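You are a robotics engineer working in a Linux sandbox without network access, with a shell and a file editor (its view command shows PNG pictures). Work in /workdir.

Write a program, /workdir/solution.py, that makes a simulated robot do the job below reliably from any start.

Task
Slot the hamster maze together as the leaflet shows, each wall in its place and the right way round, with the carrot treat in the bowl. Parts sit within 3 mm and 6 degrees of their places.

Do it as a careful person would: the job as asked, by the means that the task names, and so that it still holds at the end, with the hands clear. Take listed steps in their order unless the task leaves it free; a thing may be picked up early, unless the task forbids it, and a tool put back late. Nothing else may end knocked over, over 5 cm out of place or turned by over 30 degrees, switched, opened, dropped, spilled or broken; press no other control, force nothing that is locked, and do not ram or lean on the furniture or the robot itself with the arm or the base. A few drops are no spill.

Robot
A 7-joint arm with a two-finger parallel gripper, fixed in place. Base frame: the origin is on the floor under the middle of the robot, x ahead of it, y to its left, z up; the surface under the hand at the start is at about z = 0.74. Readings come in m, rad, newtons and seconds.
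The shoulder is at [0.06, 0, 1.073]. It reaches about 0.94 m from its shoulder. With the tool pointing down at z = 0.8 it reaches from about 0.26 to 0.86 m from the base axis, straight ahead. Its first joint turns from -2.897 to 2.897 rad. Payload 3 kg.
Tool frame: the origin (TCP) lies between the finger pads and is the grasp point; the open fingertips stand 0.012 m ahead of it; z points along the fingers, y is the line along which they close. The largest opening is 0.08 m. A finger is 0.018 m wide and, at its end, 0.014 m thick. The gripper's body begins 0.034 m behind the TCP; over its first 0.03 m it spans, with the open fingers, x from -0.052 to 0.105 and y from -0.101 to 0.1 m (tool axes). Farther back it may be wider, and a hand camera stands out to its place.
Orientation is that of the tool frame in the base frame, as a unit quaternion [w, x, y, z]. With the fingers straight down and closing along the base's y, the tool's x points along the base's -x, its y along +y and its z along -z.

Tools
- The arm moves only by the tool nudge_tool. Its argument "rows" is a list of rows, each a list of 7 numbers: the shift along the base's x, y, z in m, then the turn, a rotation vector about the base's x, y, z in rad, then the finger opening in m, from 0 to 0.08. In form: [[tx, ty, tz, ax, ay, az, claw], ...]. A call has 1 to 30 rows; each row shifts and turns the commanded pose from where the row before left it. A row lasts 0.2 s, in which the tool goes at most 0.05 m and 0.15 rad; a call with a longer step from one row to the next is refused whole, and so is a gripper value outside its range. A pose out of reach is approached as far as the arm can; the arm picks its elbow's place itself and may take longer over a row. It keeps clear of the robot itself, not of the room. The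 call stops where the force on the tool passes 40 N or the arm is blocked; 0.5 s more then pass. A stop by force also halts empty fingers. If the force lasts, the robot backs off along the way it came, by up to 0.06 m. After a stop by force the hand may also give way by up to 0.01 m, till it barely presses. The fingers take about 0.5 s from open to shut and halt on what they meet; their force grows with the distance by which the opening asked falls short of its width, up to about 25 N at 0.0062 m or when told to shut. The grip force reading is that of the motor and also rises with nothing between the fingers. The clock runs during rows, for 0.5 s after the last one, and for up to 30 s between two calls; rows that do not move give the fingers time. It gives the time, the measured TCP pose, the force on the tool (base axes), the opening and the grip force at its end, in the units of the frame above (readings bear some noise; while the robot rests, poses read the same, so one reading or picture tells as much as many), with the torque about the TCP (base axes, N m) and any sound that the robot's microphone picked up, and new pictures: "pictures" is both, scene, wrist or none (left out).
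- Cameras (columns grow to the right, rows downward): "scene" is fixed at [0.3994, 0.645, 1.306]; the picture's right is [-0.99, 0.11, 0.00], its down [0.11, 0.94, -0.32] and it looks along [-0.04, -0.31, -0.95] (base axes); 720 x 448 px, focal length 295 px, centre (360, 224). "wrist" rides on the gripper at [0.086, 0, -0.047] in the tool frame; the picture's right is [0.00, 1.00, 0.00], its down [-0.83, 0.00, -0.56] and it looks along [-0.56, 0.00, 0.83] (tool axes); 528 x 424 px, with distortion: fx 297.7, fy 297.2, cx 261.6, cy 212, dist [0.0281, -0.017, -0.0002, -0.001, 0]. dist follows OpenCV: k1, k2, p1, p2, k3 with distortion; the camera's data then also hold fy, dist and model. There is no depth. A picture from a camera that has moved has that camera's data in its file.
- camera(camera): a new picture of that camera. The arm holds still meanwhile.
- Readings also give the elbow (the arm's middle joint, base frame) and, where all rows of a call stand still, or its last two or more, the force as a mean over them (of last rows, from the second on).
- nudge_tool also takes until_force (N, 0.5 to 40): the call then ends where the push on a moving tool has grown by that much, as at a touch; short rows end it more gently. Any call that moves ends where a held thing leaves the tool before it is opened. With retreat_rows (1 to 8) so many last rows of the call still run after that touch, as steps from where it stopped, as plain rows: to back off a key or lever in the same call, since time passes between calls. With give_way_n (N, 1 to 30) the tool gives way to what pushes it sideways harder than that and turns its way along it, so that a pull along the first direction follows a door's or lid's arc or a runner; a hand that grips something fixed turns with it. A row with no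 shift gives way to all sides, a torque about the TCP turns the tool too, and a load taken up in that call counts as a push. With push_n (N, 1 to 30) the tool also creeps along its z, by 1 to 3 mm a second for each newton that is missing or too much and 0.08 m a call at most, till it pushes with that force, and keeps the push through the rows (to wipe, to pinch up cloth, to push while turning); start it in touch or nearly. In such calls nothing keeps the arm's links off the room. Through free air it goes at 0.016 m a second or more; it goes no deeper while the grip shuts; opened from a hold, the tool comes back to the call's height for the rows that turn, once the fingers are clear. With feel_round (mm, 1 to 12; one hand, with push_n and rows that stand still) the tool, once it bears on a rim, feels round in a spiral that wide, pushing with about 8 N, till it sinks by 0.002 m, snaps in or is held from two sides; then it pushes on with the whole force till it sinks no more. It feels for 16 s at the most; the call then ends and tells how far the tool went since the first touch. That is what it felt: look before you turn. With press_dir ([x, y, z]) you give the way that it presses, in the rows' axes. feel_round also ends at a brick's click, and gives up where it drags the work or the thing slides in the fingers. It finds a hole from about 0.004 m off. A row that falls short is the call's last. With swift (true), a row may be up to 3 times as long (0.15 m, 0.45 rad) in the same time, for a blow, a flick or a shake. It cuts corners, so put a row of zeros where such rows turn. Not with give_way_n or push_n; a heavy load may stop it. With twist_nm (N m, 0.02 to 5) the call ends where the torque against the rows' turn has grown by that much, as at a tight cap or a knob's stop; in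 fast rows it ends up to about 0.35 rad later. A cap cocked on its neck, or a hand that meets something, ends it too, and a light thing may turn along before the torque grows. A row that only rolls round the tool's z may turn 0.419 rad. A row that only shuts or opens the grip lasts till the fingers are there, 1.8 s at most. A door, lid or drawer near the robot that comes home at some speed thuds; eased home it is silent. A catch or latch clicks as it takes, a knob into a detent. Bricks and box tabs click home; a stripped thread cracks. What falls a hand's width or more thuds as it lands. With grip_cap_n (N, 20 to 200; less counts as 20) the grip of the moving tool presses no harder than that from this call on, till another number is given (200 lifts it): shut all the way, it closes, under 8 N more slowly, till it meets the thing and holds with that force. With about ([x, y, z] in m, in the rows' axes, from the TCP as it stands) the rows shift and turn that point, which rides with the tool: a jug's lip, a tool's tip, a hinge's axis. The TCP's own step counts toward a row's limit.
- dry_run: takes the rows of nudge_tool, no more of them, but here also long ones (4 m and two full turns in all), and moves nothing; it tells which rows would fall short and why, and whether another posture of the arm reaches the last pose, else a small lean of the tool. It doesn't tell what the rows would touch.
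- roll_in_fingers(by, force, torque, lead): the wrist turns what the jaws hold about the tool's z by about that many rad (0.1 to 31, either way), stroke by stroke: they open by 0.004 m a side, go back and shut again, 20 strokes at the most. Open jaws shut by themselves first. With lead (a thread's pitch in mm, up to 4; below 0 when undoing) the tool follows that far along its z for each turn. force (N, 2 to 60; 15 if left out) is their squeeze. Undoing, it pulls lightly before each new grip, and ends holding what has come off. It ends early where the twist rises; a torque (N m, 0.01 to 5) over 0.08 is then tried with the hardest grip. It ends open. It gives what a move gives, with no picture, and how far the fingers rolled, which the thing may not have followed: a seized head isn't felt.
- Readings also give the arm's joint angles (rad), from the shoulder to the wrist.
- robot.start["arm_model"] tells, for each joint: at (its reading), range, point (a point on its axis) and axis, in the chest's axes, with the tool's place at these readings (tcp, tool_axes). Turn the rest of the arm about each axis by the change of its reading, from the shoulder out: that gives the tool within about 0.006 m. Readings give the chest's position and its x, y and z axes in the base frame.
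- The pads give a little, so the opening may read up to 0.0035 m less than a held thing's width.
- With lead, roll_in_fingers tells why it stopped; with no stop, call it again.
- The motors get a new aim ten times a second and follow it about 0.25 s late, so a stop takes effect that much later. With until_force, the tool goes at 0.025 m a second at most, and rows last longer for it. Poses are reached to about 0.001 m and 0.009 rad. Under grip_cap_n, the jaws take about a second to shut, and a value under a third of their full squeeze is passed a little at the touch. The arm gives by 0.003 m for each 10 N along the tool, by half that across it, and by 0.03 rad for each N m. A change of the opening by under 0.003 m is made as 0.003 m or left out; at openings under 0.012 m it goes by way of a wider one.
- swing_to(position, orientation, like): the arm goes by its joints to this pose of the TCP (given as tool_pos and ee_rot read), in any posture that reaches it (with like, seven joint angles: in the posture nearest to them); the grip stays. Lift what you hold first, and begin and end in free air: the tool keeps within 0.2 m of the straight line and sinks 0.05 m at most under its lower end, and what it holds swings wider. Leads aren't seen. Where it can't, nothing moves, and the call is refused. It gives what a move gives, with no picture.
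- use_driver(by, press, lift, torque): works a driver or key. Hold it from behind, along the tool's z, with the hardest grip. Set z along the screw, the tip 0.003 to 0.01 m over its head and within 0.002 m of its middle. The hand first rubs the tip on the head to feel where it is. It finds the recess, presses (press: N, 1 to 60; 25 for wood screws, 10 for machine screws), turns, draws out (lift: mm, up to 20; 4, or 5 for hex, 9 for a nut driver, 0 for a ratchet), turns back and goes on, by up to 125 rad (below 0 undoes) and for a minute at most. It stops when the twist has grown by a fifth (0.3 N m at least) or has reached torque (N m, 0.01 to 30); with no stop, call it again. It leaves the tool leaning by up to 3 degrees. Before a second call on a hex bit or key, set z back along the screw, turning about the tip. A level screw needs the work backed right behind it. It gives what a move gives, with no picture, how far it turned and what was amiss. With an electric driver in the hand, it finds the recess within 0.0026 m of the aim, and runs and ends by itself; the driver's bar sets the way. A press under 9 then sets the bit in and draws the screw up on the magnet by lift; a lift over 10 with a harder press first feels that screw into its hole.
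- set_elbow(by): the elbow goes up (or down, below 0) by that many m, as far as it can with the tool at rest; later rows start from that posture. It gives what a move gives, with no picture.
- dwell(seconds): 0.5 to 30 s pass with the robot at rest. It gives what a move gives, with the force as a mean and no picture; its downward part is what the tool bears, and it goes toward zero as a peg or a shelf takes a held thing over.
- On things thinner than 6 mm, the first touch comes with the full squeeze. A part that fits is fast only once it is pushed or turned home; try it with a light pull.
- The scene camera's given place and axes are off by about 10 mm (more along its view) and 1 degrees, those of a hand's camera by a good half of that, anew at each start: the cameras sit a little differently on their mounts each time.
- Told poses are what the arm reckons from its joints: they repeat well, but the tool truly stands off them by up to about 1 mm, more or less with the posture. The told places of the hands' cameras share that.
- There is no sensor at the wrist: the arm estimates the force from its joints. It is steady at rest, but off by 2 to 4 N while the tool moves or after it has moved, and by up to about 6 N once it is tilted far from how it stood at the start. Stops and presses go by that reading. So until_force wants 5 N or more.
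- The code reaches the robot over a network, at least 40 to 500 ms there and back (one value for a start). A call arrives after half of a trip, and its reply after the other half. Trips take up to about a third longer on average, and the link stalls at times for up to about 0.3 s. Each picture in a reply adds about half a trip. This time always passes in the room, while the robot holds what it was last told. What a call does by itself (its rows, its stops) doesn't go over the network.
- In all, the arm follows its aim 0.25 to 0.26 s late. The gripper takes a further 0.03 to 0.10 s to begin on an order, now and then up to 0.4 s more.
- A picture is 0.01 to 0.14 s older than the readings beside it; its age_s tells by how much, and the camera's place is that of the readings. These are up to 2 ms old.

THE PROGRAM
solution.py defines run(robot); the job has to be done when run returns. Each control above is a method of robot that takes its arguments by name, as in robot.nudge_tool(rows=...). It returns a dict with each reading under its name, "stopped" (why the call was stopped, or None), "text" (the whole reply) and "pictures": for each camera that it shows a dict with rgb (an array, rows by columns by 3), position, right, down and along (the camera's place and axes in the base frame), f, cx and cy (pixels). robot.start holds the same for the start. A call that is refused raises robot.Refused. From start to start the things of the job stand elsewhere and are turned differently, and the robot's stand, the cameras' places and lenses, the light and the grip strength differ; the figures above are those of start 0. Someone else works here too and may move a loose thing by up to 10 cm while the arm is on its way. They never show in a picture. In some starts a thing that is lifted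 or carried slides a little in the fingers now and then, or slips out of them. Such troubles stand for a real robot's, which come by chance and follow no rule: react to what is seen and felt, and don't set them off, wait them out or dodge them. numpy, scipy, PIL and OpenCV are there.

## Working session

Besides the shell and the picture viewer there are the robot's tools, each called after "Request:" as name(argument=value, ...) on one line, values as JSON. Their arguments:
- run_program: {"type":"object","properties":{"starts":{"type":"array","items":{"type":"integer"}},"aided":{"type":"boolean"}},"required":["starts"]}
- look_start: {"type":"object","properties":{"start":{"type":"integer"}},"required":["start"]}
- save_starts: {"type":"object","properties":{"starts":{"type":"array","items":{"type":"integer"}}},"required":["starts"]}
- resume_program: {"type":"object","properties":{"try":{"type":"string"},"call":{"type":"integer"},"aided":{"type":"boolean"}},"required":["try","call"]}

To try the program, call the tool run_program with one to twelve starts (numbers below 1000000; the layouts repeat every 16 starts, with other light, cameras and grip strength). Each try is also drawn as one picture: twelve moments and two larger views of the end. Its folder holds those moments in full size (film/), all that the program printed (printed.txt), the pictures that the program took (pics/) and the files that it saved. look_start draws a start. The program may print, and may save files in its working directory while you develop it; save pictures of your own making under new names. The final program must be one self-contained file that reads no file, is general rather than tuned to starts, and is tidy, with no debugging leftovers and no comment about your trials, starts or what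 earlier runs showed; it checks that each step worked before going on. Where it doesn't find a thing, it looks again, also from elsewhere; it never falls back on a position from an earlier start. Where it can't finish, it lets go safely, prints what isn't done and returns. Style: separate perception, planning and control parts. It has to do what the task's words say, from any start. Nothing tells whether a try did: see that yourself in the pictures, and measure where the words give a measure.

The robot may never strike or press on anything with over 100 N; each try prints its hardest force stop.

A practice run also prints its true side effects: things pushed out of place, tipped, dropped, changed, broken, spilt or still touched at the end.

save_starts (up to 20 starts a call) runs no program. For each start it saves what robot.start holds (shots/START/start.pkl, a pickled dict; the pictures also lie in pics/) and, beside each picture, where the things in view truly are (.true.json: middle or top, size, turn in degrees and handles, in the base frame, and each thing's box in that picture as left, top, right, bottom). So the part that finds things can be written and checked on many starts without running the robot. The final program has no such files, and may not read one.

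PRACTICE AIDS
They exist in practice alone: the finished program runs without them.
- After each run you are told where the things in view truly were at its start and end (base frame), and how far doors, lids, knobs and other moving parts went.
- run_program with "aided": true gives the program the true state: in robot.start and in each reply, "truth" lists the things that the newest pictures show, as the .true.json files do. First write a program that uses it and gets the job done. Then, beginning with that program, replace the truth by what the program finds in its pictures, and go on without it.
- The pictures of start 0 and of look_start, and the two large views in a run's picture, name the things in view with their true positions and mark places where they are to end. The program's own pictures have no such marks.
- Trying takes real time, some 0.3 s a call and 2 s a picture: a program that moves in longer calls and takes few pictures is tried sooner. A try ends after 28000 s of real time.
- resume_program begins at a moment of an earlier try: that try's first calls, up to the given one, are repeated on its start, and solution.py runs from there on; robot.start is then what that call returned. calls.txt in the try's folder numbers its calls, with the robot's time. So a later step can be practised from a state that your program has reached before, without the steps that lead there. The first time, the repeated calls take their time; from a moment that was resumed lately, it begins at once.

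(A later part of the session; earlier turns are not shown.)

```bash
cd /workdir && cat src/40_parts.py
```

```text
def hues(rgb):
    """The logarithms of red to green and of blue to green."""
    logs = np.log(np.maximum(rgb, 0) + 4)
    return np.stack([logs[..., 0] - logs[..., 1], logs[..., 2] - logs[..., 1]], axis=-1)


def colour_mask(part, rgb):
    """The pixels that have the colour of a bowl, a carrot or a post's head."""
    red, blue = np.moveaxis(hues(cv2.GaussianBlur(rgb, (0, 0), 1.1)), -1, 0)
    if isinstance(part, Bowl):
        return ndimage.binary_fill_holes((blue - red > 0.33) & (blue > 0.06))
    if isinstance(part, Carrot):
        return (red > 0.6) & (blue < -0.65)
    return (red > 0.9) & (blue > -0.7) if part.colour == "red" else (red < -0.35) & (blue < -0.25)


def spots(part, view):
    """Middles of the coloured patches that may be a bowl, a carrot or a post's head, the likeliest first."""
    height, area = (BOWL_HEIGHT, 0.001) if isinstance(part, Bowl) else (part.width, 0.0003)
    mask = colour_mask(part, view.picture.rgb)
    if not len(rows):
        return []
    ground = view.picture.on_level(view.eye, np.c_[columns, rows], BOARD_Z + height / 2)
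    mask[rows, columns] = ~hidden([Box(box.frame, box.half + 0.003) for box in view.blockers], view.eye, ground)
    labels, count = ndimage.label(ndimage.binary_opening(mask, iterations=2))
    found = []
    for label in range(1, count + 1):
        hull = cv2.convexHull(np.argwhere(labels == label)[:, ::-1].astype(np.int32))
        pixels = np.argwhere(cv2.fillConvexPoly(np.zeros(mask.shape, np.uint8), hull, 1))[:, ::-1]
        point = view.picture.on_level(view.eye, pixels.mean(axis=0), BOARD_Z + height / 2)[0]
        point = view.picture.on_level(view.eye, pixels.mean(axis=0), ground_level(point) + height / 2)[0]
        depth = apply(inverse(view.eye), point)[2]
        misfit = abs(np.log(len(pixels) * depth ** 2 / view.picture.focal.prod() / area))
        if misfit < 1.3 and abs(point[0]) < 0.6 and -0.26 < point[1] < 0.25:
            found.append((misfit, point))
    return [point for _, point in sorted(found, key=lambda item: item[0])]


@dataclass
class Cue:
    """Edges to look for in an image of a view. `outline` gives them for a camera place in the part's frame."""
    view: View
    image: np.ndarray
    outline: Callable
    contrast: float


def fit_pose(cues, starts, spread, pivot, reaches=(5, 3, 2)):
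    """Fits a part's pose to its edges. From each start it may shift and turn about the pivot by about `spread`.

    Returns the best pose and the share of its edges that were found.
    """
    def frame_of(p):
        return start @ pose(p[:3] + pivot, p[3:6]) @ pose(np.negative(pivot))

    def misses(p):
        back = inverse(frame_of(p))
        return np.concatenate([e.misses(back @ cue.view.eye) for e, cue in zip(edges, cues)])

    results = []
    for start in starts:
        fit = np.zeros(6)
        for reach in reaches:
            frame = frame_of(fit)
            edges = [cue.view.edges(cue.image, frame, cue.outline(apply(inverse(frame), cue.view.eye[:3, 3])),
                                    reach, cue.contrast) for cue in cues]
            fit = robust_fit(misses, fit, np.maximum(spread, 1e-7), max(0.25 * reach, 0.5))
        good = np.sum(np.exp(-0.5 * (misses(fit) / 0.7) ** 2))
        results.append((frame_of(fit), good / max(sum(e.sought for e in edges), 20)))
    return max(results, key=lambda result: result[1])


def round_sides(eye, low, high, count):
    """The two lines that bound a round piece, from a (radius, z) to a higher one, as seen from a point."""
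    (r0, z0), (r1, z1) = low, high
    facing = unit(eye * (1, 1, 0))
    cos = np.clip((r0 + (r1 - r0) * (eye[2] - z0) / (z1 - z0)) / np.linalg.norm(eye[:2]), -0.9, 0.9)
    outs = [cos * facing + way * np.sqrt(1 - cos ** 2) * np.cross(EZ, facing) for way in (-1, 1)]
    return Outline.join([Outline.line(r0 * out + z0 * EZ, r1 * out + z1 * EZ, -out, count) for out in outs])


def round_end(eye, radius, z, inward, count):
    """The arc that bounds the end of a round piece as seen from a point; the piece lies `inward` along z of it."""
    ring = Outline.circle((0, 0, z), radius, 3 * count, -1)
    return ring.only(ring.toward @ unit(eye * (1, 1, 0)) * np.sign((eye[2] - z) * inward) < -0.5)


def bowl_cues(view):
    def rim(eye):
        if eye[2] < BOWL_HEIGHT:
            return round_end(eye, BOWL_RADIUS, BOWL_HEIGHT, -1, 14)
        top = (0, 0, BOWL_HEIGHT)
        return Outline.join([Outline.circle(top, BOWL_BORE, 40), Outline.circle(top, BOWL_RADIUS, 40, -1)])

    def body(eye):
        return Outline.join([round_end(eye, BOWL_FOOT, 0.0008, 1, 16),
                             round_sides(eye, (BOWL_FOOT, 0.002), (BOWL_FOOT, 0.010), 6),
                             round_sides(eye, (BOWL_RADIUS, 0.018), (BOWL_RADIUS, 0.026), 4)])

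    return [Cue(view, view.picture.rgb @ np.float32([-0.4, 0, 1]), rim, 2.0), Cue(view, view.picture.rgb, body, 4.0)]


def carrot_cues(view):
    def outline(eye):
        half, parts = CARROT_SIDE / 2, []
        for along, a, b in ((EX, EY, EZ), (EY, EZ, EX), (EZ, EX, EY)):
            for one, other in ((a, b), (a, -b), (-a, b), (-a, -b)):
                if (eye @ one > half) != (eye @ other > half):
                    middle = (one + other) * half
                    parts.append(Outline.line(middle - 0.8 * half * along, middle + 0.8 * half * along, -one - other, 7))
        return Outline.join(parts)

    red, green, _ = cv2.split(view.picture.rgb)
    return [Cue(view, np.clip((red - green) / (red + green + 15), 0.05, 0.4), outline, 0.025)]


def post_cues(view):
    def body(eye):
        neck, shoulder = POST_HEAD_SPAN
        return Outline.join([round_sides(eye, (POST_RADIUS, 0.016), (POST_RADIUS, 0.085), 14),
                             round_end(eye, POST_HEAD_RADIUS, neck, 1, 10),
                             round_sides(eye, (POST_HEAD_RADIUS, neck + 0.001), (POST_HEAD_RADIUS, shoulder - 0.001), 3),
                             round_sides(eye, (0.0060, shoulder + 0.003), (0.0027, POST_HEIGHT - 0.001), 5),
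                             round_end(eye, 0.002, POST_HEIGHT, -1, 6)])

    def tip(eye):
        return Outline.join([round_end(eye, POST_RADIUS, 0.0013, 1, 12),
                             round_sides(eye, (POST_RADIUS, 0.003), (POST_RADIUS, 0.016), 5)])

    return [Cue(view, view.picture.rgb, body, 4.0), Cue(view, view.picture.rgb @ np.float32([1, 0, -1.5]), tip, 2.0)]


def wall_profile(shape):
    """The straight edges of a wall without its doorways, in the wall's middle plane."""
    half, height, (low, high) = shape.half, shape.height, shape.slot_span
    joints = np.r_[-half, shape.slots, half]
    parts = [Outline.line((side * half, 0, 0.003), (side * half, 0, height - 0.003), -side * EX, 10) for side in (-1, 1)]
    parts += [Outline.line((slot + side * 0.0023, 0, low + 0.005), (slot + side * 0.0023, 0, high - 0.005), side * EX, 4)
              for slot in shape.slots for side in (-1, 1)]
    for left, right in zip(joints[:-1], joints[1:]):
        count = round((right - left) / 0.012)
        parts.append(Outline.line((left + 0.004, 0, height), (right - 0.004, 0, height), -EZ, count))
    return Outline.join(parts)


def wall_cues(view, shape, profile=None):
    profile = profile or wall_profile(shape)

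    def outline(eye):
        cut_hidden = np.sign(np.sum((eye - profile.points) * profile.toward, axis=1))
        return Outline(profile.points + np.outer(cut_hidden * np.sign(eye[1]) * THICKNESS / 2, EY),
                       profile.along, profile.toward)

    return [Cue(view, view.picture.rgb, outline, 5.0)]


def cues_of(part, views):
    if isinstance(part, Wall):
        return [cue for view in views for cue in wall_cues(view, part.shape)]
    return [cue for view in views for cue in {Bowl: bowl_cues, Carrot: carrot_cues, Post: post_cues}[type(part)](view)]


def locate_bowl(bowl, views, middle):
    """The bowl near a point. It may stand askew, as over the board's edge, or lie on its side."""
    def best(leans, shifts):
        starts = [pose(middle + shift, lean) @ pose(-bowl.middle) for lean in leans for shift in shifts]
        return fit_pose(cues, starts, (0.005, 0.005, 0.004, 0.2, 0.2, 0), bowl.middle)

    cues, ways = cues_of(bowl, views), np.array([0 * EX, EX, -EX, EY, -EY])
    frame, share = best(25 * DEG * ways, 0.004 * ways)
    if share < 0.55:
        round_about = [90 * DEG * pose(rotvec=turn * DEG * EZ)[:3, 0] for turn in range(0, 360, 20)]
        frame, share = max((frame, share), best(round_about + [np.pi * EX], 0.004 * ways), key=lambda result: result[1])
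    level = ground_level(frame[:3, 3])
    if tilt(frame) < 8 * DEG and abs(frame[2, 3] - level) < 0.004:
        rim = apply(frame, (0, 0, BOWL_HEIGHT))
        return fit_pose(cues, [pose((*rim[:2], level))], (0.003, 0.003, 0.0002, 0, 0, 0), bowl.middle, (3, 2))
    return frame, share


def locate_carrot(carrot, views, middle):
    """The carrot near a point: flat on the ground, unless it fits much better askew."""
    cues, turns = cues_of(carrot, views), np.outer((0, 22, 45, 67), EZ) * DEG
    free = fit_pose(cues, [pose(middle, turn) for turn in turns], (0.004, 0.004, 0.004, 0.2, 0.2, 0.4), carrot.middle)
    middle = np.r_[free[0][:2, 3], ground_level(free[0][:3, 3]) + CARROT_SIDE / 2]
    flat = fit_pose(cues, [pose(middle, turn) for turn in turns], (0.004, 0.004, 0.0005, 0, 0, 0.4), carrot.middle)
    return flat if flat[1] > 0.75 * free[1] else free


def locate_post(post, views, head):
    """A post that lies with its head near a point."""
    cues, pivot = cues_of(post, views), POST_HEAD_Z * EZ
    starts = [pose(head, turn * DEG * EZ) @ pose(rotvec=88 * DEG * EY) @ pose(-pivot) for turn in range(0, 360, 8)]
    return fit_pose(cues, starts, (0.004, 0.004, 0.004, 0.1, 0.1, 0), pivot, (8, 4, 2))


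def confirm(part, views, frame):
    """A part at or a little above a pose where it was left."""
    rises = (0, 0.006, 0.012) if frame[2, 3] > BOARD_Z + 0.002 else (0,)
    starts = [shifted(frame, rise * EZ) for rise in rises]
    if isinstance(part, Wall):
        starts += [starts[len(starts) // 2] @ pose(rotvec=pitch * DEG * EY) for pitch in (-2.5, 2.5)]
        return fit_pose(cues_of(part, views), starts, (0.004, 0.001, 0.004, 0.03, 0.03, 0.005), np.zeros(3))
    return fit_pose(cues_of(part, views), starts, (0.002, 0.002, 0.004, 0.03, 0.03, 0), np.zeros(3))


def carrot_in_bowl(carrot, view):
    """Whether enough orange shows in the mouth of the seated bowl."""
    mouth = np.vstack([Outline.circle((*BOWL_SEAT, SEAT_Z + BOWL_HEIGHT), radius, count).points
                       for radius, count in ((0.003, 6), (0.007, 14), (0.011, 22))])
    shown = sample(colour_mask(carrot, view.picture.rgb).astype(np.float32), view.picture.project(view.eye, mouth)[None])
    return shown.mean() > 0.1


def face_points(frame, eye, xs, zs):
    """Points on the face of a wall that is turned to the camera."""
    side = np.sign(apply(inverse(frame), eye[:3, 3])[1]) * (THICKNESS / 2 + 1e-4)
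    return apply(frame, np.stack(np.meshgrid(xs, side, zs), axis=-1).reshape(-1, 3))


def wall_colour(view, shape, frame):
    xs = np.add.outer(shape.bays, (-0.015, -0.005, 0.005, 0.015)).ravel()
    points = face_points(frame, view.eye, xs, shape.height - np.array([0.008, 0.013]))
    return hues(np.median(view.colours(points), axis=0))


def right_way_round(wall, view, frame):
    """The wall's pose, or that pose turned end for end, whichever puts its doorways where they show."""
    shape, marks = wall.shape, []
    for bay in shape.bays:
        z = shape.door_height - np.array([0.005, 0.008, 0.011])
        door, card = (np.log(np.maximum(view.colours(face_points(frame, view.eye, bay + np.array(xs), z)), 0) + 4)
                      for xs in ((-0.006, 0.0, 0.006), (-0.024, 0.024)))
        change = np.median(door, axis=0) - np.median(card, axis=0)
        marks.append(np.linalg.norm(change - 0.7 * change.mean()))
    turned_round = np.dot(marks, wall.doors[::-1]) > np.dot(marks, wall.doors) + 0.15
    return frame @ pose(rotvec=np.pi * EZ) if turned_round else frame


def place_in_slot(views, shape, slot):
    """Finds how far along its slot a racked wall stands, by its ends and slits."""
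    profile = wall_profile(shape)
    profile = profile.only((profile.along[:, 2] > 0.5) & (profile.points[:, 2] > RAIL_Z - BOARD_Z))
    starts = [slot @ pose(shift * MM * EX) for shift in range(-36, 37, 6)]
    found, share = fit_pose([cue for view in views for cue in wall_cues(view, shape, profile)], starts,
                            (0.005, 0.0003, 0, 0.01, 0, 0), np.zeros(3), (4, 2))
    return slot @ pose((inverse(slot) @ found)[0, 3] * EX), share


def clamped(part, frame):
    """A part's pose in the tool frame as the closing jaws leave it: in their middle, with its y across them."""
    up = unit(frame[:3, 2] * (1, 0, 1))
    across = EY * (np.sign(frame[1, 1]) if isinstance(part, Wall) else 1)
    result = pose(frame[:3, 3] * (1, 0, 1))
    result[:3, :3] = np.array([np.cross(across, up), across, up]).T
    return result


class Held:
    """A part in the fingers. `in_hand` is its pose in the tool frame."""

    def __init__(self, part, view):
        self.part = part
        self.in_hand = self.gripped = clamped(part, inverse(view.tool) @ part.frame)
        self.pivot = inverse(self.gripped)[:3, 3]

    def slid(self, along, up, turn):
        return self.gripped @ pose(self.pivot + (along, 0, up), turn * EY) @ pose(-self.pivot)

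    def measure(self, view):
        """Brings `in_hand` up to date. Returns how well the part was seen (up to 1)."""
        return 1.0


class HeldRound(Held):
    """Follows a bowl or a post in the fingers by its edges."""

    def measure(self, view):
        def fit(starts, spread):
            return fit_pose(cues, [view.tool @ start for start in starts], spread, self.pivot)

        cues = cues_of(self.part, [view])
        turns = np.arange(-9, 10, 3) if isinstance(self.part, Post) else (-8, 0, 8)
        frame, share = fit([self.gripped], (0.0007, 0.0003, 0.0007, 0.01, 0.01, 0))
        moved = fit([self.in_hand] + [self.slid(0, up * MM, turn * DEG) for up in (-9, -6, -3, 0, 3) for turn in turns],
                    (0.0015, 0.0003, 0.0015, 0.01, 0.03, 0))
        if moved[1] > share + 0.1:
            frame, share = moved
        if share > 0.3:
            self.in_hand = inverse(view.tool) @ frame
        return share


class HeldWall(Held):
    """Follows a wall in the fingers by the pattern of its corrugated top edge, which the camera sees from close by."""

    def __init__(self, part, view):
        super().__init__(part, view)
        shape = part.shape
        self.camera = inverse(view.tool) @ view.eye
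        xs = np.arange(-shape.half + 0.003, shape.half - 0.003, 0.0004)
        self.strip = np.stack(np.meshgrid(xs, np.array([-1.1, 0, 1.1]) * MM, shape.height), axis=-1)[:, :, 0]
        pixels = view.picture.project(self.camera, apply(self.gripped, self.strip))
        keep = view.picture.contains(pixels[1], 6) & (np.abs(xs - self.pivot[0]) > 0.014)
        if shape is LONG:
            keep &= np.min(np.abs(xs[:, None] - shape.slots), axis=1) > 0.006
        self.strip = self.strip[:, keep]
        self.slide = np.zeros(3)
        self.pattern = self.read(view.picture, self.slide[None])[0][0]

    def read(self, picture, slides):
        """The top edge's pattern for each slide (along, up, turn), and where it lies in the picture."""
        x, y, z = np.moveaxis(self.strip - self.pivot, -1, 0)
        along, up, turn = slides.T[..., None, None]
        cos, sin = np.cos(turn), np.sin(turn)
        points = np.stack(np.broadcast_arrays(along + cos * x + sin * z, y, up - sin * x + cos * z), axis=-1)
        pixels = picture.project(self.camera, apply(self.gripped, points + self.pivot))
        grey = np.log(cv2.GaussianBlur(picture.rgb.sum(axis=2), (0, 0), 1.0) + 20)
        values = sample(grey, pixels.reshape(len(slides), -1, 2)).reshape(pixels.shape[:-1])
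        return values - ndimage.gaussian_filter1d(values, 12, axis=2), picture.contains(pixels)

    def likeness(self, picture, slides):
        values, inside = self.read(picture, slides)
        a, b = values * inside, self.pattern * inside
        match = np.sum(a * b, axis=(1, 2)) / np.sqrt(np.sum(a * a, axis=(1, 2)) * np.sum(b * b, axis=(1, 2)) + 1e-9)
        return match * np.minimum(inside.mean(axis=(1, 2)) + 0.25, 1)

    def sharpen(self, picture, slide):
        steps = np.stack(np.meshgrid(*[np.arange(-2, 3)] * 3), axis=-1).reshape(-1, 3) * (0.4 * MM, 0.4 * MM, 0.4 * DEG)
        for scale in (1, 1, 0.5, 0.5, 0.25, 0.25):
            likeness = self.likeness(picture, slide + scale * steps)
            slide = slide + scale * steps[np.argmax(likeness)]
        return slide, likeness.max()

    def measure(self, view):
        picture = view.picture
        slide, likeness = self.sharpen(picture, self.slide)
        if likeness < 0.92:
            slides = np.stack(np.meshgrid(np.arange(-14, 14.1) * MM, np.arange(-12, 8.1, 1.5) * MM,
                                          np.arange(-15, 15.1) * DEG), axis=-1).reshape(-1, 3)
            coarse = np.concatenate([self.likeness(picture, part) for part in np.array_split(slides, 8)])
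            slide, likeness = max([(slide, likeness)] + [self.sharpen(picture, slides[k]) for k in np.argsort(-coarse)[:8]],
                                  key=lambda result: result[1])
        if likeness > 0.6:
            self.slide, self.in_hand = slide, self.slid(*slide)
        return likeness


def follow(part, view):
    """Begins to follow a part that has just been gripped. The pads hide the carrot, so its grip is trusted."""
    return {Wall: HeldWall, Carrot: Held}.get(type(part), HeldRound)(part, view)
```

```bash
cd /workdir && cat src/50_plan.py src/60_arm.py
```

```text
# ----------------------------------------------------------------------------------------------
# Planning
# ----------------------------------------------------------------------------------------------

def tool_down(position, yaw=0.0, lean=0.0):
    """Fingers down, closing along x with the camera toward -y; then leant (camera lower) and turned about z."""
    down = np.array([[0, -1, 0, 0], [-1, 0, 0, 0], [0, 0, -1, 0], [0, 0, 0, 1.0]])
    return pose(position, yaw * EZ) @ pose(rotvec=lean * EX) @ down


def camera_at(position, yaw=0.0, lean=0.0):
    return tool_down(position, yaw, lean) @ pose(-MOUNT[:3, 3])


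def yaw_of(tool):
    return np.arctan2(-tool[1, 1], -tool[0, 1])


def viewpoint(target, distance, yaw=0.0, lean=0.0):
    """The tool pose that shows the target from a distance, in the part of the picture that is free of the fingers."""
    return tool_down(target, yaw, lean) @ pose(-MOUNT[:3, 3] - distance * np.array([-0.45, 0, 0.89]))


class Reach:
    """The arm's kinematics with the elbow straight up, for poses in the board frame."""

    MARGINS = np.array([0.1, 0.1, 0.1, 0.12, 0.2, 0.15, 0.15])
    LEAST_BEND, NEAREST, MIDDLE = 0.7, 0.26, 0.5

    def __init__(self, start):
        model = start["arm_model"]
        self.chest = pose(start["chest position"])
        self.points, self.axes, self.at = (np.array(model[key], float) for key in ("point", "axis", "at"))
        self.axes = unit(self.axes)
        self.tool = pose(model["tcp"], Rotation.from_matrix(np.array(model["tool_axes"]).T).as_rotvec())
        self.low, self.high = np.array(model["range"]).T + [self.MARGINS, -self.MARGINS]
        self.low[3] = self.LEAST_BEND
        self.board = np.eye(4)

    def forward(self, joints):
        """The tool's pose in the chest's frame, and its Jacobian."""
        frame, points, axes = np.eye(4), [], []
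        for point, axis, angle in zip(self.points, self.axes, joints - self.at):
            points.append(apply(frame, point))
            axes.append(frame[:3, :3] @ axis)
            step = pose(rotvec=angle * axis)
            step[:3, 3] = point - step[:3, :3] @ point
            frame = frame @ step
        frame = frame @ self.tool
        return frame, np.hstack([np.cross(axes, frame[:3, 3] - np.array(points)), axes]).T

    def bearing(self, target):
        position = (inverse(self.chest) @ self.board @ target)[:3, 3] - self.points[0]
        return np.arctan2(position[1], position[0])

    def roll(self, target):
        """About where the last joint stands for this pose."""
        closing = (self.board @ target)[:3, 1]
        middle = (self.low[6] + self.high[6]) / 2
        return (self.bearing(target) + np.arctan2(closing[0], closing[1]) - middle + np.pi) % (2 * np.pi) - np.pi + middle

    def joints(self, target):
        """Joint angles that reach the pose with room to spare, or None."""
        goal = inverse(self.chest) @ self.board @ target
        if np.linalg.norm(goal[:2, 3]) < self.NEAREST:
            return None
        joints = np.clip([self.bearing(target), 0.4, 0, 1.8, 0, 0.9, self.roll(target)], self.low, self.high)
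        for _ in range(25):
            frame, jacobian = self.forward(joints)
            error = np.concatenate(difference(goal, frame))
            if np.abs(error).max() < 5e-4:
                return joints
            jacobian[:, 2] = 0
            step = jacobian.T @ np.linalg.solve(jacobian @ jacobian.T + 1e-4 * np.eye(6), error)
            joints = np.clip(joints + step / max(1, np.abs(step).max() / 0.4), self.low, self.high)
        return None

    def easy(self, target):
        """The pose, moved toward the middle of the arm's range as far as needed to be easily reached, or None."""
        shoulder = apply(inverse(self.board) @ self.chest, self.points[0])
        outward = (target[:3, 3] - shoulder) * (1, 1, 0)
        way = unit(outward) * np.sign(self.MIDDLE - np.linalg.norm(outward))
        for distance in np.arange(0, 0.16, 0.015):
            joints = self.joints(shifted(target, distance * way))
            if joints is not None and joints[3] > 1.0:
                return shifted(target, distance * way)
        return None

    def route(self, start, goal):
        """Poses from start to goal that turn the wrist the way round which its last joint allows."""
        turn = (self.bearing(goal) - self.roll(goal)) - (self.bearing(start) - self.roll(start))
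        shift, rest = difference(goal, turned(start, turn * EZ, start[:3, 3]))
        rest = pose(rotvec=-turn * EZ)[:3, :3] @ rest
        here = start[:3, 3]
        count = 1 + int(abs(turn) / 2.0)
        return [shifted(turned(turned(start, k * rest, here), k * turn * EZ, here), k * shift)
                for k in np.arange(1, count + 1) / count]


def box_points(box, spacing):
    axes = [np.linspace(-half, half, int(np.ceil(2 * half / spacing)) + 1) for half in box.half]
    points = np.stack(np.meshgrid(*axes), axis=-1).reshape(-1, 3)
    return apply(box.frame, points[np.any(np.abs(points) > box.half - 1e-9, axis=1)])


HAND_POINTS = np.vstack([box_points(Box.between(low, high), 0.008) for low, high in (
    ((-0.020, -0.101, -0.110), (0.020, 0.101, -0.034)),
    ((-0.052, -0.030, -0.110), (0.035, 0.030, -0.044)),
    ((0.065, -0.022, -0.110), (0.125, 0.022, -0.058)),
    ((0.082, -0.008, -0.058), (0.090, 0.008, -0.046)),
    ((-0.050, -0.050, -0.200), (0.050, 0.050, -0.110)))])
LEAFLET_ROOM = Box.between((-0.25, 0.225, -0.1), (0.35, 0.5, 0.26))


def room_for_hand(tool, opening, obstacles, rises=(0.0, 0.02, 0.04, 0.07)):
    """The least gap between the hand and the obstacles as it comes straight down to a pose; below 0 if too tight."""
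    fingers = np.vstack([box_points(box, 0.004) for box in finger_boxes(tool, opening)])
    body = apply(tool, HAND_POINTS)
    room = np.inf
    for box in obstacles + [LEAFLET_ROOM]:
        if box.distance(tool[:3, 3]) < 0.25:
            for rise in rises:
                room = min(room, box.distance(body + rise * EZ).min() - 0.006,
                           box.distance(fingers + rise * EZ).min() - 0.0015)
                if room < 0:
                    return room
    return room


def travel_height(start, goal, opening, load, obstacles):
    """How high the TCP has to go for the hand and its load (boxes in the tool frame) to pass over everything."""
    points = np.vstack([HAND_POINTS] + [box_points(box, 1.0) for box in finger_boxes(np.eye(4), opening) + load])
    points = np.vstack([points @ tool[:3, :3].T for tool in (start, goal)])
    spread = np.linalg.norm(points[:, :2], axis=1) + 0.015
    way = np.linspace(start[:2, 3], goal[:2, 3], 30)
    height = 0.0
    for box in obstacles:
        corners = box_points(box, 0.02)
        apart = np.linalg.norm(corners[:, None, :2] - way, axis=2).min()
        if apart < spread.max():
            height = max(height, corners[:, 2].max() + 0.015 - points[spread > apart, 2].min())
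    return max(height, 0.015 - points[:, 2].min())


def holds(part):
    """Ways to hold a part, as (cost, the tool's pose in the part's frame)."""
    found = []
    if isinstance(part, Wall):
        for yaw in (90, -90):
            for along in np.array([0, 10, -10, 30, -30, 40, -40, 50, -50, 60, -60]) * MM:
                for lean in (0, 10, 20, 30):
                    hold = tool_down((along, 0, part.shape.height - 0.009), yaw * DEG, lean * DEG)
                    if wall_box(part.shape, np.eye(4)).distance(apply(hold, HAND_POINTS)).min() > 0.008:
                        found.append((abs(along) / 0.03 + lean / 8, hold))
    elif isinstance(part, Post):
        found = [(0.0, tool_down((0, 0, POST_HEAD_Z + 0.001), yaw * DEG)) for yaw in range(0, 360, 30)]
    else:
        bowl = isinstance(part, Bowl)
        fingertip = BOWL_HEIGHT - 0.0125 if bowl else CARROT_SIDE / 2 - 0.007
        yaws = ([(yaw, 0) for yaw in range(0, 360, 15)] if bowl else
                [(yaw + skew, abs(skew) / 15) for yaw in range(0, 360, 90) for skew in (0, 7, -7, 18, -18)])
        for lean in np.array([0, 15, -15, 23, -23, 32, -32, 45, -45]) * DEG:
            z = fingertip + 0.012 * np.cos(lean) + 0.009 * abs(np.sin(lean))
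            for yaw, cost in yaws:
                hold = pose(rotvec=yaw * DEG * EZ) @ tool_down((0, -0.008 * np.sin(lean), z), 0, lean)
                found.append((cost + abs(lean) / (25 * DEG), hold))
    return found


def homes(part):
    """The poses in which a part is at home."""
    if isinstance(part, Wall):
        turns = (0, 180) if part.symmetric else (0,)
    else:
        turns = range(0, 360, 90 if isinstance(part, Carrot) else 15)
    return [part.home @ pose(rotvec=turn * DEG * EZ) for turn in turns]


def at_home(part):
    shift, turn = min((difference(home, part.frame) for home in homes(part)), key=lambda step: np.linalg.norm(step[1]))
    return (np.abs(shift[:2]).max() < 0.004 and abs(shift[2]) < 0.0025 and np.linalg.norm(turn) < 10 * DEG
            and not (isinstance(part, Wall) and abs(part.frame[2, 0]) > 1.0 * DEG))


def open_width(part):
    return part.width + (0.020 if isinstance(part, Wall) else 0.016)


def plan_carry(part, candidates, goals, obstacles, reach):
    """The best hold with which the part can be taken and set at one of the goals: (hold, goal) or None."""
    def awkward(tool):
        return (0.25 * (reach.roll(tool) + 0.8) ** 2 + np.arccos(-np.clip(tool[2, 2], -1, 1)) / (60 * DEG)
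                + 3 * abs(tool[2, 1]))

    def strain(tool, opening):
        """What it costs to be tight for room or at arm's length; infinite where the hand can't get to."""
        room = room_for_hand(tool, opening, obstacles)
        postures = [reach.joints(shifted(tool, rise * EZ)) for rise in (0, 0.11)] if room >= 0 else [None]
        if any(joints is None for joints in postures):
            return np.inf
        return 0.5 * max(0.0, 1 - room / 0.005) + 10 * max(0.0, 0.95 - postures[0][3])

    best_cost, best = np.inf, None
    for cost, hold in sorted(((cost + awkward(part.frame @ hold), hold) for cost, hold in candidates),
                             key=lambda item: item[0]):
        if cost >= best_cost:
            break
        cost += strain(part.frame @ hold, open_width(part))
        for goal in sorted(goals, key=lambda goal: awkward(goal @ hold)):
            total = cost + 0.3 * awkward(goal @ hold)
            if total >= best_cost:
                break
            total += strain(goal @ hold, part.width + 0.008)
            if total < best_cost:
                best_cost, best = total, (hold, goal)
    return best


# ----------------------------------------------------------------------------------------------
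# Control
# ----------------------------------------------------------------------------------------------

class Arm:
    """Moves the tool. Poses and forces are in `frame`: the base frame at first, later the board's."""

    def __init__(self, robot):
        self.robot, self.reply = robot, robot.start
        self.frame = np.eye(4)
        self.commanded = tool_pose(self.reply)
        self.opening = min(self.reply["finger_gap"], 0.08)

    @property
    def tool(self):
        return inverse(self.frame) @ tool_pose(self.reply)

    @property
    def aim(self):
        return inverse(self.frame) @ self.commanded

    @property
    def force(self):
        return self.frame[:3, :3].T @ self.reply.get("mean force", self.reply["contact_force"])

    @property
    def gap(self):
        return self.reply["finger_gap"]

    @property
    def joints(self):
        return np.array(self.reply["joint angles"])

    def move(self, *poses, pace=0.04, turn=0.14, rest=1, **options):
        """Goes straight through the poses at up to `pace` m a row. Returns why it was stopped, or None."""
        rows = []
        for target in poses:
            shift, rotvec = difference(self.frame @ target, self.commanded)
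            count = max(1, int(np.ceil(max(np.linalg.norm(shift) / pace, np.linalg.norm(rotvec) / turn))))
            shares = np.r_[0.5, np.ones(count - 1), 0.5] / count if count > 1 else [1.0]
            rows += [[*(share * shift), *(share * rotvec), self.opening] for share in shares]
            self.commanded = self.frame @ target
        rows = np.array(rows + [[0] * 6 + [self.opening]] * rest, float)
        for part in np.array_split(rows, -(-len(rows) // 30)):
            self.reply = self.robot.nudge_tool(rows=part.tolist(), **options)
            stopped = self.reply["stopped"] or ("out of reach" if "out of reach" in self.reply["text"] else None)
            if stopped:
                self.commanded = tool_pose(self.reply)
                if "left the tool" in stopped:
                    raise Trouble("it slipped out of the fingers")
                return stopped
        return None

    def lower(self, z, force=6.0, pace=0.005):
        """Goes straight down to a height, or until the tool meets something. Returns whether it met something."""
        return bool(self.move(at_height(self.aim, z), pace=pace, until_force=force))

    def rub(self, poses, force):
        """Goes through the poses while it presses down with a steady force."""
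        self.move(*poses, push_n=force, press_dir=[0, 0, -1], rest=2)
        self.commanded = tool_pose(self.reply)

    def grip(self, opening, **options):
        self.opening = opening
        self.move(rest=1, **options)

    def raise_elbow(self):
        """Brings the elbow back up if it has wandered to one side."""
        if abs(self.joints[2]) > 0.5:
            self.reply = self.robot.set_elbow(by=0.2)

    def look(self, camera="wrist"):
        return Picture(self.robot.camera(camera=camera)["pictures"][camera], self.gap)
```

```bash
cd /workdir && cat src/70_job.py dev.py dev_look.py build.sh mkres.py tl.py
```

```text
# ----------------------------------------------------------------------------------------------
# The job
# ----------------------------------------------------------------------------------------------

FLOOR_VIEWS = [viewpoint((0, -0.02, 0), 0.30, 0, -10 * DEG), viewpoint((0.11, -0.04, 0), 0.27, 0, -25 * DEG),
               viewpoint((-0.11, -0.04, 0), 0.27, 0, -25 * DEG), viewpoint((0, -0.02, 0), 0.22, 90 * DEG),
               viewpoint((0, -0.02, 0), 0.22, -45 * DEG)]
RACK_VIEWS = {LONG: camera_at((-0.303, -0.09, 0.235)), CROSS: camera_at((0.14, 0.0, 0.195), -90 * DEG)}
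SEARCH_PLACES = np.array([(x, y, BOARD_Z) for y in (-0.15, 0.05) for x in (-0.22, 0.17, 0.0, -0.42, 0.38)])
ATTEMPTS = 8


class Job:
    def __init__(self, robot):
        self.start = robot.start
        self.arm, self.reach = Arm(robot), Reach(robot.start)
        self.parts = leaflet_parts()
        self.survey = self.held = None
        self.done, self.disturbed = [], False
        for kind, frames in ((self.walls(LONG), RACKS[LONG]), (self.walls(CROSS), RACKS[CROSS]), (self.posts(), POST_STANDS)):
            for part, frame in zip(kind, frames):
                part.frame = part.rest = frame

    def walls(self, shape):
        return [part for part in self.parts if isinstance(part, Wall) and part.shape is shape]

    def posts(self):
        return [part for part in self.parts if isinstance(part, Post)]

    def others(self, part=None):
        return [box for other in self.parts if other is not part and other.frame is not None
                for box in other.boxes(other.frame)]

    # Getting about

    def travel(self, goal):
        """Goes up, across and down to a pose, over everything on the board."""
        arm, part = self.arm, self.held and self.held.part
        load = part.boxes(self.held.in_hand) if part else []
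        height = travel_height(arm.aim, goal, arm.opening, load, fixed_boxes() + self.others(part))
        start, end = (at_height(tool, max(height, tool[2, 3])) for tool in (arm.aim, goal))
        stopped = arm.move(start, *self.reach.route(start, end), goal, rest=2)
        if stopped:
            raise Trouble(f"the arm was stopped on its way ({stopped})")
        arm.raise_elbow()

    def go_to_look(self, tools):
        """Goes to the first of these poses that can be reached, or near it."""
        for tool in tools:
            tool = self.reach.easy(at_height(tool, max(tool[2, 3], travel_height(tool, tool, 0.08, [], self.others()))))
            if tool is not None:
                return self.travel(tool)
        raise Trouble("a place to look from is out of reach")

    def look(self, part=None):
        return self.survey.sighted(self.survey.view(self.arm.look(), self.others(part)))

    def look_at(self, point, distance, yaw, part=None, aside=0.0):
        """A view of a point, with the wrist near a given yaw and the camera that far to one side."""
        self.go_to_look(viewpoint(point, distance, yaw + turn * DEG) @ pose(aside * EY) for turn in (0, 30, -30, 60, -60, 180))
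        return self.look(part)

    def look_twice(self, part, point, yaw):
        distance, aside = (0.22, 0.07) if isinstance(part, Wall) else (0.17, 0.05)
        return [self.look_at(point, distance, yaw, part, side * aside) for side in (-1, 1)]

    # Finding things

    def set_board(self, board):
        self.arm.frame = self.reach.board = board

    def find_maze_floor(self):
        arm = self.arm
        self.set_board(find_board([Picture(self.start["pictures"][name], arm.gap) for name in ("scene", "wrist")], arm.tool))
        pictures = []
        for tool in FLOOR_VIEWS:
            self.go_to_look([tool, FLOOR_VIEWS[0]])
            pictures.append(arm.look())
            if len(pictures) == 1:
                board, likeness = match_floor(pictures[0], arm.frame)
                self.set_board(board)
        self.survey = Survey(pictures, arm.frame, self.others())
        self.set_board(self.survey.board)

    def read_rack(self, shape):
        """Tells which wall stands where in a rack, and which way round."""
        self.go_to_look([RACK_VIEWS[shape]])
        view = self.look()
        walls, slots = self.walls(shape), RACKS[shape]
        colours = np.array([wall_colour(view, shape, slot) for slot in slots])
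        misfit = np.linalg.norm(np.array([PAINTS[wall.colour] for wall in walls])[:, None] - colours, axis=2)
        for wall, k in zip(walls, linear_sum_assignment(misfit)[1]):
            wall.frame = slots[k]
        for wall in walls:
            view.blockers = self.others(wall) + finger_boxes(view.tool, view.picture.gap, 0.001)
            frame, share = place_in_slot([view], shape, wall.frame)
            wall.frame = wall.rest = right_way_round(wall, view, frame)

    def read_stands(self):
        """Tells which post is in which stand."""
        view = self.look_at(np.mean([stand[:3, 3] for stand in POST_STANDS], axis=0) + 0.066 * EZ, 0.22, 0.0)
        redness = [hues(view.colours(apply(stand, POST_HEAD_Z * EZ))[0])[0] for stand in POST_STANDS]
        for post in self.posts():
            post.frame = post.rest = POST_STANDS[(np.argmax if post.colour == "red" else np.argmin)(redness)]

    def find_small(self, part, near):
        """Looks for a bowl, a carrot or a fallen post, first near a point and then all over the board."""
        locate = {Bowl: locate_bowl, Carrot: locate_carrot, Post: locate_post}[type(part)]
        for place in sorted(SEARCH_PLACES, key=lambda place: np.linalg.norm(place - near)):
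            first = self.look_at(place, 0.3, 0.0, part)
            for spot in spots(part, first)[:3]:
                frame, share = locate(part, [first, self.look_at(spot, 0.18, 60 * DEG, part)], spot)
                if share > 0.4:
                    return frame
        return None

    def find_wall(self, wall, near):
        return None

    def find(self, part):
        """Finds a part again, beginning where it was last seen."""
        last, part.frame = part.frame, None
        if last is None:
            near = SEARCH_PLACES[int(isinstance(part, Carrot))]
        else:
            near = apply(last, part.middle)
        part.frame = self.find_wall(part, near) if isinstance(part, Wall) else self.find_small(part, near)
        if part.frame is None:
            raise Trouble(f"the {part.name} was not found")

    def check(self, part):
        """Looks whether a part is where it was left, and notes its pose. Returns whether it is."""
        yaw = yaw_of(self.arm.aim)
        if isinstance(part, Carrot):
            return carrot_in_bowl(part, self.look_at(part.home[:3, 3], 0.16, yaw, part))
        frame, share = confirm(part, self.look_twice(part, apply(part.frame, part.middle), yaw), part.frame)
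        if share > 0.3:
            part.frame = frame
        return share > 0.3

    # Moving a part

    def take(self, part, hold):
        arm = self.arm
        arm.opening = open_width(part)
        self.travel(shifted(part.frame @ hold, 0.035 * EZ))
        if not isinstance(part, Wall):
            view = self.survey.view(arm.look(), self.others(part))
            frame, share = fit_pose(cues_of(part, [view]), [part.frame], (0.002, 0.002, 0.0003, 0, 0, 0), part.middle)
            if share < 0.35:
                raise Trouble(f"the {part.name} is no longer where it was")
            part.frame = frame
            arm.move(shifted(frame @ hold, 0.030 * EZ), rest=0)
        if arm.lower((part.frame @ hold)[2, 3], pace=0.01):
            raise Trouble(f"the fingers met something at the {part.name}")
        arm.grip(0.0)
        if not part.width - 0.004 < arm.gap < part.width + 0.003:
            raise Trouble(f"the {part.name} is not in the fingers")
        self.held = follow(part, self.survey.view(arm.look(), []))
        arm.move(shifted(arm.aim, 0.015 * EZ), pace=0.008, rest=0)

    def sight_load(self):
        """Where the held part is now."""
        part = self.held.part
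        if self.arm.gap < part.width / 2:
            raise Trouble("it slipped out of the fingers")
        view = self.survey.view(self.arm.look(), self.others(part))
        self.held.measure(view)
        view.blockers += part.boxes(view.tool @ self.held.in_hand)
        part.frame = self.survey.sighted_tool(view) @ self.held.in_hand
        return part.frame

    def bring(self, target, rounds):
        """Moves the held part to a pose, by sight."""
        arm = self.arm
        for _ in range(rounds):
            frame = self.sight_load()
            shift, turn = difference(target, frame)
            if np.abs(shift[:2]).max() < 0.0003 and np.abs(turn).max() < 0.15 * DEG and abs(shift[2]) < 0.002:
                break
            arm.move(shifted(turned(arm.aim, turn, frame[:3, 3]), shift), pace=0.015, rest=2)

    def work_in(self, goal, toward):
        """Rubs the held part to and fro on the rim of its place, under a light push, so that it drops in."""
        tool, middle = self.arm.aim, goal[:3, 3]
        steps = [(0, 1.5, 0), (0.5, -1.5, 0), (1, 0, 0.5), (1, 0, -0.5), (1, 1, 0), (1, -1, 0), (1, 0, 0)]
        if not isinstance(self.held.part, Wall):
            toward, steps = 1.5 * MM, [(0, 1.5, 0), (1, 0, 0), (0, -1.5, 0), (-1, 0, 0), (0, 1, 0), (0, 0, 0)]
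        poses = [shifted(turned(tool, yaw * DEG * EZ, middle), goal[:3, :2] @ (along * toward, across * MM))
                 for along, across, yaw in steps]
        self.arm.rub(poses, 4.0)

    def seat(self, goal, entry):
        """Sets the held part into a place that it enters from above by `entry`."""
        arm, part = self.arm, self.held.part
        hover, bias = shifted(goal, (entry + 0.004) * EZ), 0.0
        self.travel(shifted(hover, 0.02 * EZ) @ inverse(self.held.in_hand))
        self.bring(hover, 1)
        for offset in np.array([(0, 0), (0, 0), (0, 0.7), (0, -0.7), (1, 0), (-1, 0), (0, 1.4), (0, -1.4)]) * MM:
            self.bring(hover @ pose((offset[0] + bias, offset[1], 0)), 2)
            seated = (goal @ inverse(self.held.in_hand))[2, 3]
            if isinstance(part, Carrot):
                arm.lower(seated)
                return
            if entry < 0.02 or not arm.lower(seated + 0.008, 5.0):
                arm.lower(seated - 0.004, 5.0, pace=0.002)
            if isinstance(part, Wall):
                pitch = (inverse(goal) @ self.sight_load())[0, 2]
                if abs(pitch) > 0.5 * DEG or part.frame[2, 3] > goal[2, 3] + 0.002:
                    toward = np.sign(pitch) * (abs(pitch) > 0.4 * DEG)
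                    bias += toward * 0.7 * MM
                    self.work_in(goal, toward * 0.004)
                    pitch = (inverse(goal) @ self.sight_load())[0, 2]
                if abs(pitch) < 0.8 * DEG and part.frame[2, 3] < goal[2, 3] + 0.0025:
                    return
            else:
                if isinstance(part, Bowl) and arm.tool[2, 3] > seated + 0.003:
                    self.work_in(goal, 0.0)
                if arm.tool[2, 3] < seated + entry / 2:
                    return
            arm.move(at_height(arm.aim, seated + entry + 0.006), pace=0.01, rest=2)
        raise Trouble(f"the {part.name} does not go into its place")

    def release(self):
        arm, part = self.arm, self.held.part
        self.held = None
        arm.grip(part.width + 0.008)
        arm.move(shifted(arm.aim, 0.03 * EZ), pace=0.01, rest=0)

    def carry_home(self, part):
        plan = plan_carry(part, holds(part), homes(part), fixed_boxes() + self.others(part), self.reach)
        if plan is None:
            raise Trouble(f"the {part.name} can't be reached")
        hold, goal = plan
        self.take(part, hold)
        goal = min(homes(part), key=lambda home: np.linalg.norm(difference(home @ inverse(self.held.in_hand), goal @ hold)[1]))
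        self.seat(goal, part.entry)
        self.release()
        part.frame = goal

    def let_go(self):
        """Frees the hand after a mishap."""
        arm = self.arm
        if self.held:
            self.held.part.frame = arm.tool @ self.held.in_hand
        self.held = None
        arm.grip(min(arm.gap + 0.012, 0.08))
        arm.move(at_height(arm.aim, max(arm.aim[2, 3], 0.16)))

    def fit(self, part):
        known = part.frame is not None
        for _ in range(ATTEMPTS):
            try:
                if not known:
                    self.find(part)
                if at_home(part):
                    return True
                self.carry_home(part)
                known = self.check(part)
            except Trouble as trouble:
                print(f"{part.name}: {trouble}")
                self.let_go()
                known, self.disturbed = False, True
                if part.frame is None:
                    break
        return False

    def prepare(self):
        self.find_maze_floor()
        for shape in (CROSS, LONG):
            self.read_rack(shape)
        self.read_stands()

    def build(self):
        self.prepare()
        for part in self.parts:
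            if part not in self.done and self.fit(part):
                self.done.append(part)
        self.go_to_look(FLOOR_VIEWS)


def run(robot):
    job = Job(robot)
    try:
        job.build()
    except Trouble as trouble:
        print(trouble)
    for part in job.parts:
        if part not in job.done:
            print(f"Not done: the {part.name} is not in its place.")


# ---- development log (not part of the final program)
import pickle as _pickle, time as _time, base64 as _b64, traceback as _tb
np.set_printoptions(precision=1, suppress=True, linewidth=190)
_STATE = {}; _RESUME = None; _LOG = []; _JOB = [None]; _N = [0]; _TXT = []; _TRUTH = {}; _SUM = []
_print = print
def _log(*a): _TXT.append(' '.join(str(x) for x in a))
def print(*a): _log('>>', *a); _print(f'#{_N[0]}', *a)
def _r(T, ref=None):
    d, r = difference(T, np.eye(4) if ref is None else ref); return f"{d*1000} {r/DEG}"
def _truth(part):
    arm = _JOB[0].arm; reply = arm.robot.last
    c = [t for t in reply.get('truth') or [] if all(w in t['name'] for w in part.name.split()) and 'centre' in t]
    if not c or part.frame is None: return ''
    ref = apply(part.frame, part.middle)
    t = min(c, key=lambda t: np.linalg.norm(apply(inverse(arm.frame), t['centre']) - ref))
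    return f"TRUE c{apply(inverse(arm.frame), t['centre'])*1000} yaw {t['yaw']-np.arctan2(arm.frame[1,0],arm.frame[0,0])/DEG:.0f} tilt {t['tilt']} z{(np.array(t['foot_top_z'])-.765)*1000}"
def _p(part, frame=None):
    frame = part.frame if frame is None else frame
    if frame is None: return 'None'
    return f"c{apply(frame, part.middle)*1000} yaw {np.arctan2(frame[1,0],frame[0,0])/DEG:.1f} roll {np.arctan2(frame[2,1],frame[2,2])/DEG:.1f} pitch {-np.arcsin(frame[2,0])/DEG:.1f}"
class _Robot:
    def __init__(self, robot):
        self._r = robot; self.start = robot.start; self.last = {}; self.Refused = robot.Refused
        if _RESUME: self.start = {**_pickle.loads(_b64.b64decode(_RESUME))['start'], **robot.start}
    def __getattr__(self, name):
        f = getattr(self._r, name)
        def call(**k):
            job = _JOB[0]
            _STATE[_N[0]] = dict(frames=[(p.frame, p.rest, p in job.done) for p in job.parts], held=job.held is not None)
            rep = f(**k); _N[0] += 1
            if name == 'camera':
                self.last = rep
                d = {c: {**p, 'rgb': cv2.imencode('.png', np.asarray(p['rgb'], np.uint8))[1]} for c, p in rep['pictures'].items()}
                _LOG.append(dict(n=_N[0], pictures=d, truth=rep.get('truth'), gap=job.arm.gap, held=job.held and (job.held.part.name, job.held.in_hand), frames=[(p.name, p.frame) for p in job.parts]))
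            elif name != 'dry_run':
                A = job.arm; T = inverse(A.frame) @ tool_pose(rep)
                extra = [l[:100] for l in rep['text'].split('\n') if 'sound' in l or 'hear' in l or 'reach' in l]
                _log(f"   #{_N[0]} {name[:5]} t{rep['clock']:.0f} at{T[:3,3]*1000} off{_r(T, A.aim)} F{A.frame[:3,:3].T@rep['contact_force']} gap {rep['finger_gap']*1000:.1f} q3 {rep['joint angles'][2]:.2f}", (rep['stopped'] or '').replace('the force on the tool changed by as much as was asked; the commanded pose is now the measured one','TOUCH').replace('stopped in ','')[:50], *extra)
            return rep
        return call
def _wrap(cls, name, after=None, before=None):
    f = cls[name] if isinstance(cls, dict) else getattr(cls, name)
    def g(self, *a, **k):
        if before: before(self, *a, **k)
        r = f(self, *a, **k)
        if after: after(self, r, *a, **k)
        return r
    if isinstance(cls, dict): cls[name] = g
    else: setattr(cls, name, g)
def _after_measure(self, r, view): _log(f"  pic{len(_LOG)-1} measure {r:.2f} slid {_r(self.in_hand, self.gripped)}")
_wrap(HeldRound, 'measure', _after_measure); _wrap(HeldWall, 'measure', _after_measure)
_wrap(Job, 'sight_load', lambda self, r: _log('  sight', _p(self.held.part), _truth(self.held.part)))
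def _before_fit(self, part): _log(f'== {part.name} (call {_N[0]})'); _SUM.append(_N[0])
_wrap(Job, 'fit', before=_before_fit)
_wrap(Job, 'take', before=lambda self, part, hold: _log(f" take {_p(part)} hold {hold[:3,3]*1000} lean {np.arcsin(-hold[2,0])/DEG:.0f}", _truth(part)))
_wrap(Job, 'find', lambda self, r, part: _log(f" found pic{len(_LOG)-1} {_p(part)}", _truth(part)))
_wrap(globals(), 'confirm', lambda part, r, *a: _log(f" confirm pic{len(_LOG)-1} {part.name} {r[1]:.2f} {_p(part, r[0])}", _truth(part)))
for _f in ('locate_bowl', 'locate_carrot', 'locate_post'):
    _wrap(globals(), _f, lambda part, r, *a: _log(f" locate pic{len(_LOG)-1} {r[1]:.2f} {_p(part, r[0])}"))
_wrap(globals(), 'carrot_in_bowl', lambda part, r, *a: _log(f" carrot in bowl pic{len(_LOG)-1} {r}", _truth(part)))
_wrap(Job, 'find_maze_floor', lambda self, r: _log('board', _r(self.survey.board), 'quality', round(self.survey.quality, 2), 'mount', _r(self.survey.mount, MOUNT)))
_wrap(Job, 'read_rack', lambda self, r, shape: _log('rack', [(w.colour, np.round(w.frame[:2, 3] * 1000, 1).tolist(), round(np.arctan2(w.frame[1,0], w.frame[0,0]) / DEG)) for w in self.walls(shape)]))
def _init(self, r, robot):
    _JOB[0] = self
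    if _RESUME:
        st = _pickle.loads(_b64.b64decode(_RESUME)); _N[0] = st['call']
        self.survey = Survey.__new__(Survey); self.survey.__dict__.update(st['survey']); self.set_board(self.survey.board)
        for p, (f, rest, d) in zip(self.parts, st['frames']):
            p.frame, p.rest = f, rest
            if d: self.done.append(p)
        self.prepare = lambda: None
_wrap(Job, '__init__', _init)
_run = run
def run(robot):
    t0 = _time.time()
    try: _run(_Robot(robot))
    except Exception: print(_tb.format_exc()[-700:])
    finally:
        sv = _JOB[0].survey
        _pickle.dump(dict(start={k: _JOB[0].start[k] for k in ('arm_model', 'chest position')}, log=_LOG, state=_STATE, survey=sv and dict(board=sv.board, mount=sv.mount, edge_bias=sv.edge_bias)), open('log.pkl', 'wb'))
        open('log.txt', 'w').write('\n'.join(_TXT) + '\n')
        _print('calls', np.diff(_SUM + [_N[0]]).tolist(), 'pics', len(_LOG), 'real', round(_time.time() - t0))
def _look_round(self, wall, near):
    for d, yaw in (((0,0,0), 0), ((.07,0,0), 0), ((-.07,0,0), 0), ((0,0,0), 90), ((0,0,0), -90)):
        try: self.look_at(near * (1,1,0) + d, .28, yaw * DEG, wall)
        except Trouble as t: _log(t)
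    return None
Job.find_wall = _look_round
#!/bin/sh
cd /workdir; cat src/[0-9]*.py > sol.py; cp sol.py solution.py
[ "$1" = dev ] && cat dev.py >> solution.py
python -c "import solution"
"""mkres.py TRY CALL [extra.py] [done=n]: dev build that resumes from a logged state."""
import sys,pickle,base64,glob,os
os.system('./build.sh dev')
d=glob.glob(f'runs/{sys.argv[1]}*')[0]; call=int(sys.argv[2]); L=pickle.load(open(d+'/log.pkl','rb'))
st=L['state'][call]
blob=base64.b64encode(pickle.dumps(dict(call=call,survey=L['survey'],frames=st['frames'],start=L['start']))).decode()
s=open('solution.py').read()+f"\n_RESUME = {blob!r}\n"
if len(sys.argv)>3: s+=open(sys.argv[3]).read()
open('solution.py','w').write(s); print(os.path.basename(d),[int(x[1]) for x in st['frames']])
import pickle,json,glob,time,sys,numpy as np
from sol import *
from PIL import Image
np.set_printoptions(precision=2,suppress=True,linewidth=170)
LAY={0:(-127,-614,-45),1:(-127,-714,-45),2:(-127,-564,-90),3:(-177,-664,-45),4:(-277,-664,-45),5:(-227,-664,-45),6:(-227,-664,-45),7:(-177,-664,-45),8:(-227,-664,-45),9:(-127,-614,-45),10:(-177,-614,-45),11:(-127,-614,-45),12:(-127,-664,-45),13:(-77,-614,-90),14:(-227,-614,-45),15:(-127,-614,-45)}
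def trueboard(i):
    x,y,a=LAY[i%16]; return pose((0,0,.765),a*DEG*EZ)@pose((-x*MM,-y*MM,0))
def err(T,ref=np.eye(4)):
    d,r=difference(inverse(ref)@T,np.eye(4)); return np.r_[d*1000,r/DEG]
class Run:
    def __init__(s,name):
        s.dir=glob.glob(f'/workdir/runs/{name}*')[0]; d=pickle.load(open(s.dir+'/log.pkl','rb')); s.log=d['log']
        s.sv=Survey.__new__(Survey); s.sv.__dict__.update(d['survey']); s.start=int(s.dir.split('start')[-1].split('_')[0])
    def pic(s,k):
        e=s.log[k]; p=dict(list(e['pictures'].values())[0]); p['rgb']=cv2.imdecode(p['rgb'],1); return Picture(p,e['gap'])
    def parts(s,k):
        P=leaflet_parts()
        for p,(n,f) in zip(P,s.log[k]['frames']): p.frame=f
        return P
    def view(s,k,but=None):
        P=s.parts(k); return s.sv.view(s.pic(k),[b for i,p in enumerate(P) if p.frame is not None and i!=but for b in p.boxes(p.frame)])
    def truth(s,k,name):
        return [dict(t,c=apply(inverse(s.sv.board),t['centre'])*1000) for t in s.log[k]['truth'] or [] if name in t['name']]
def sheet(ims,out='v/a.png',cols=3,scale=1):
    ims=[cv2.resize(np.clip(i,0,255).astype(np.uint8),None,fx=scale,fy=scale,interpolation=cv2.INTER_CUBIC if scale>1 else cv2.INTER_AREA) for i in ims]
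    h=max(i.shape[0] for i in ims); w=max(i.shape[1] for i in ims); M=np.zeros((h*(-(-len(ims)//cols)),w*min(cols,len(ims)),3),np.uint8)
    for k,i in enumerate(ims): M[k//cols*h:k//cols*h+i.shape[0],k%cols*w:k%cols*w+i.shape[1]]=i if i.ndim==3 else i[...,None]
    Image.fromarray(M).save(out)
def dots(view,pts,im=None,col=(255,0,255),scale=1):
    im=cv2.resize(view.picture.rgb,None,fx=scale,fy=scale,interpolation=cv2.INTER_CUBIC) if im is None else im
    for x,y in (view.picture.project(view.eye,pts)+.5)*scale-.5:
        if 0<=x<im.shape[1]-1 and 0<=y<im.shape[0]-1: im[int(round(y)),int(round(x))]=col
    return im
```

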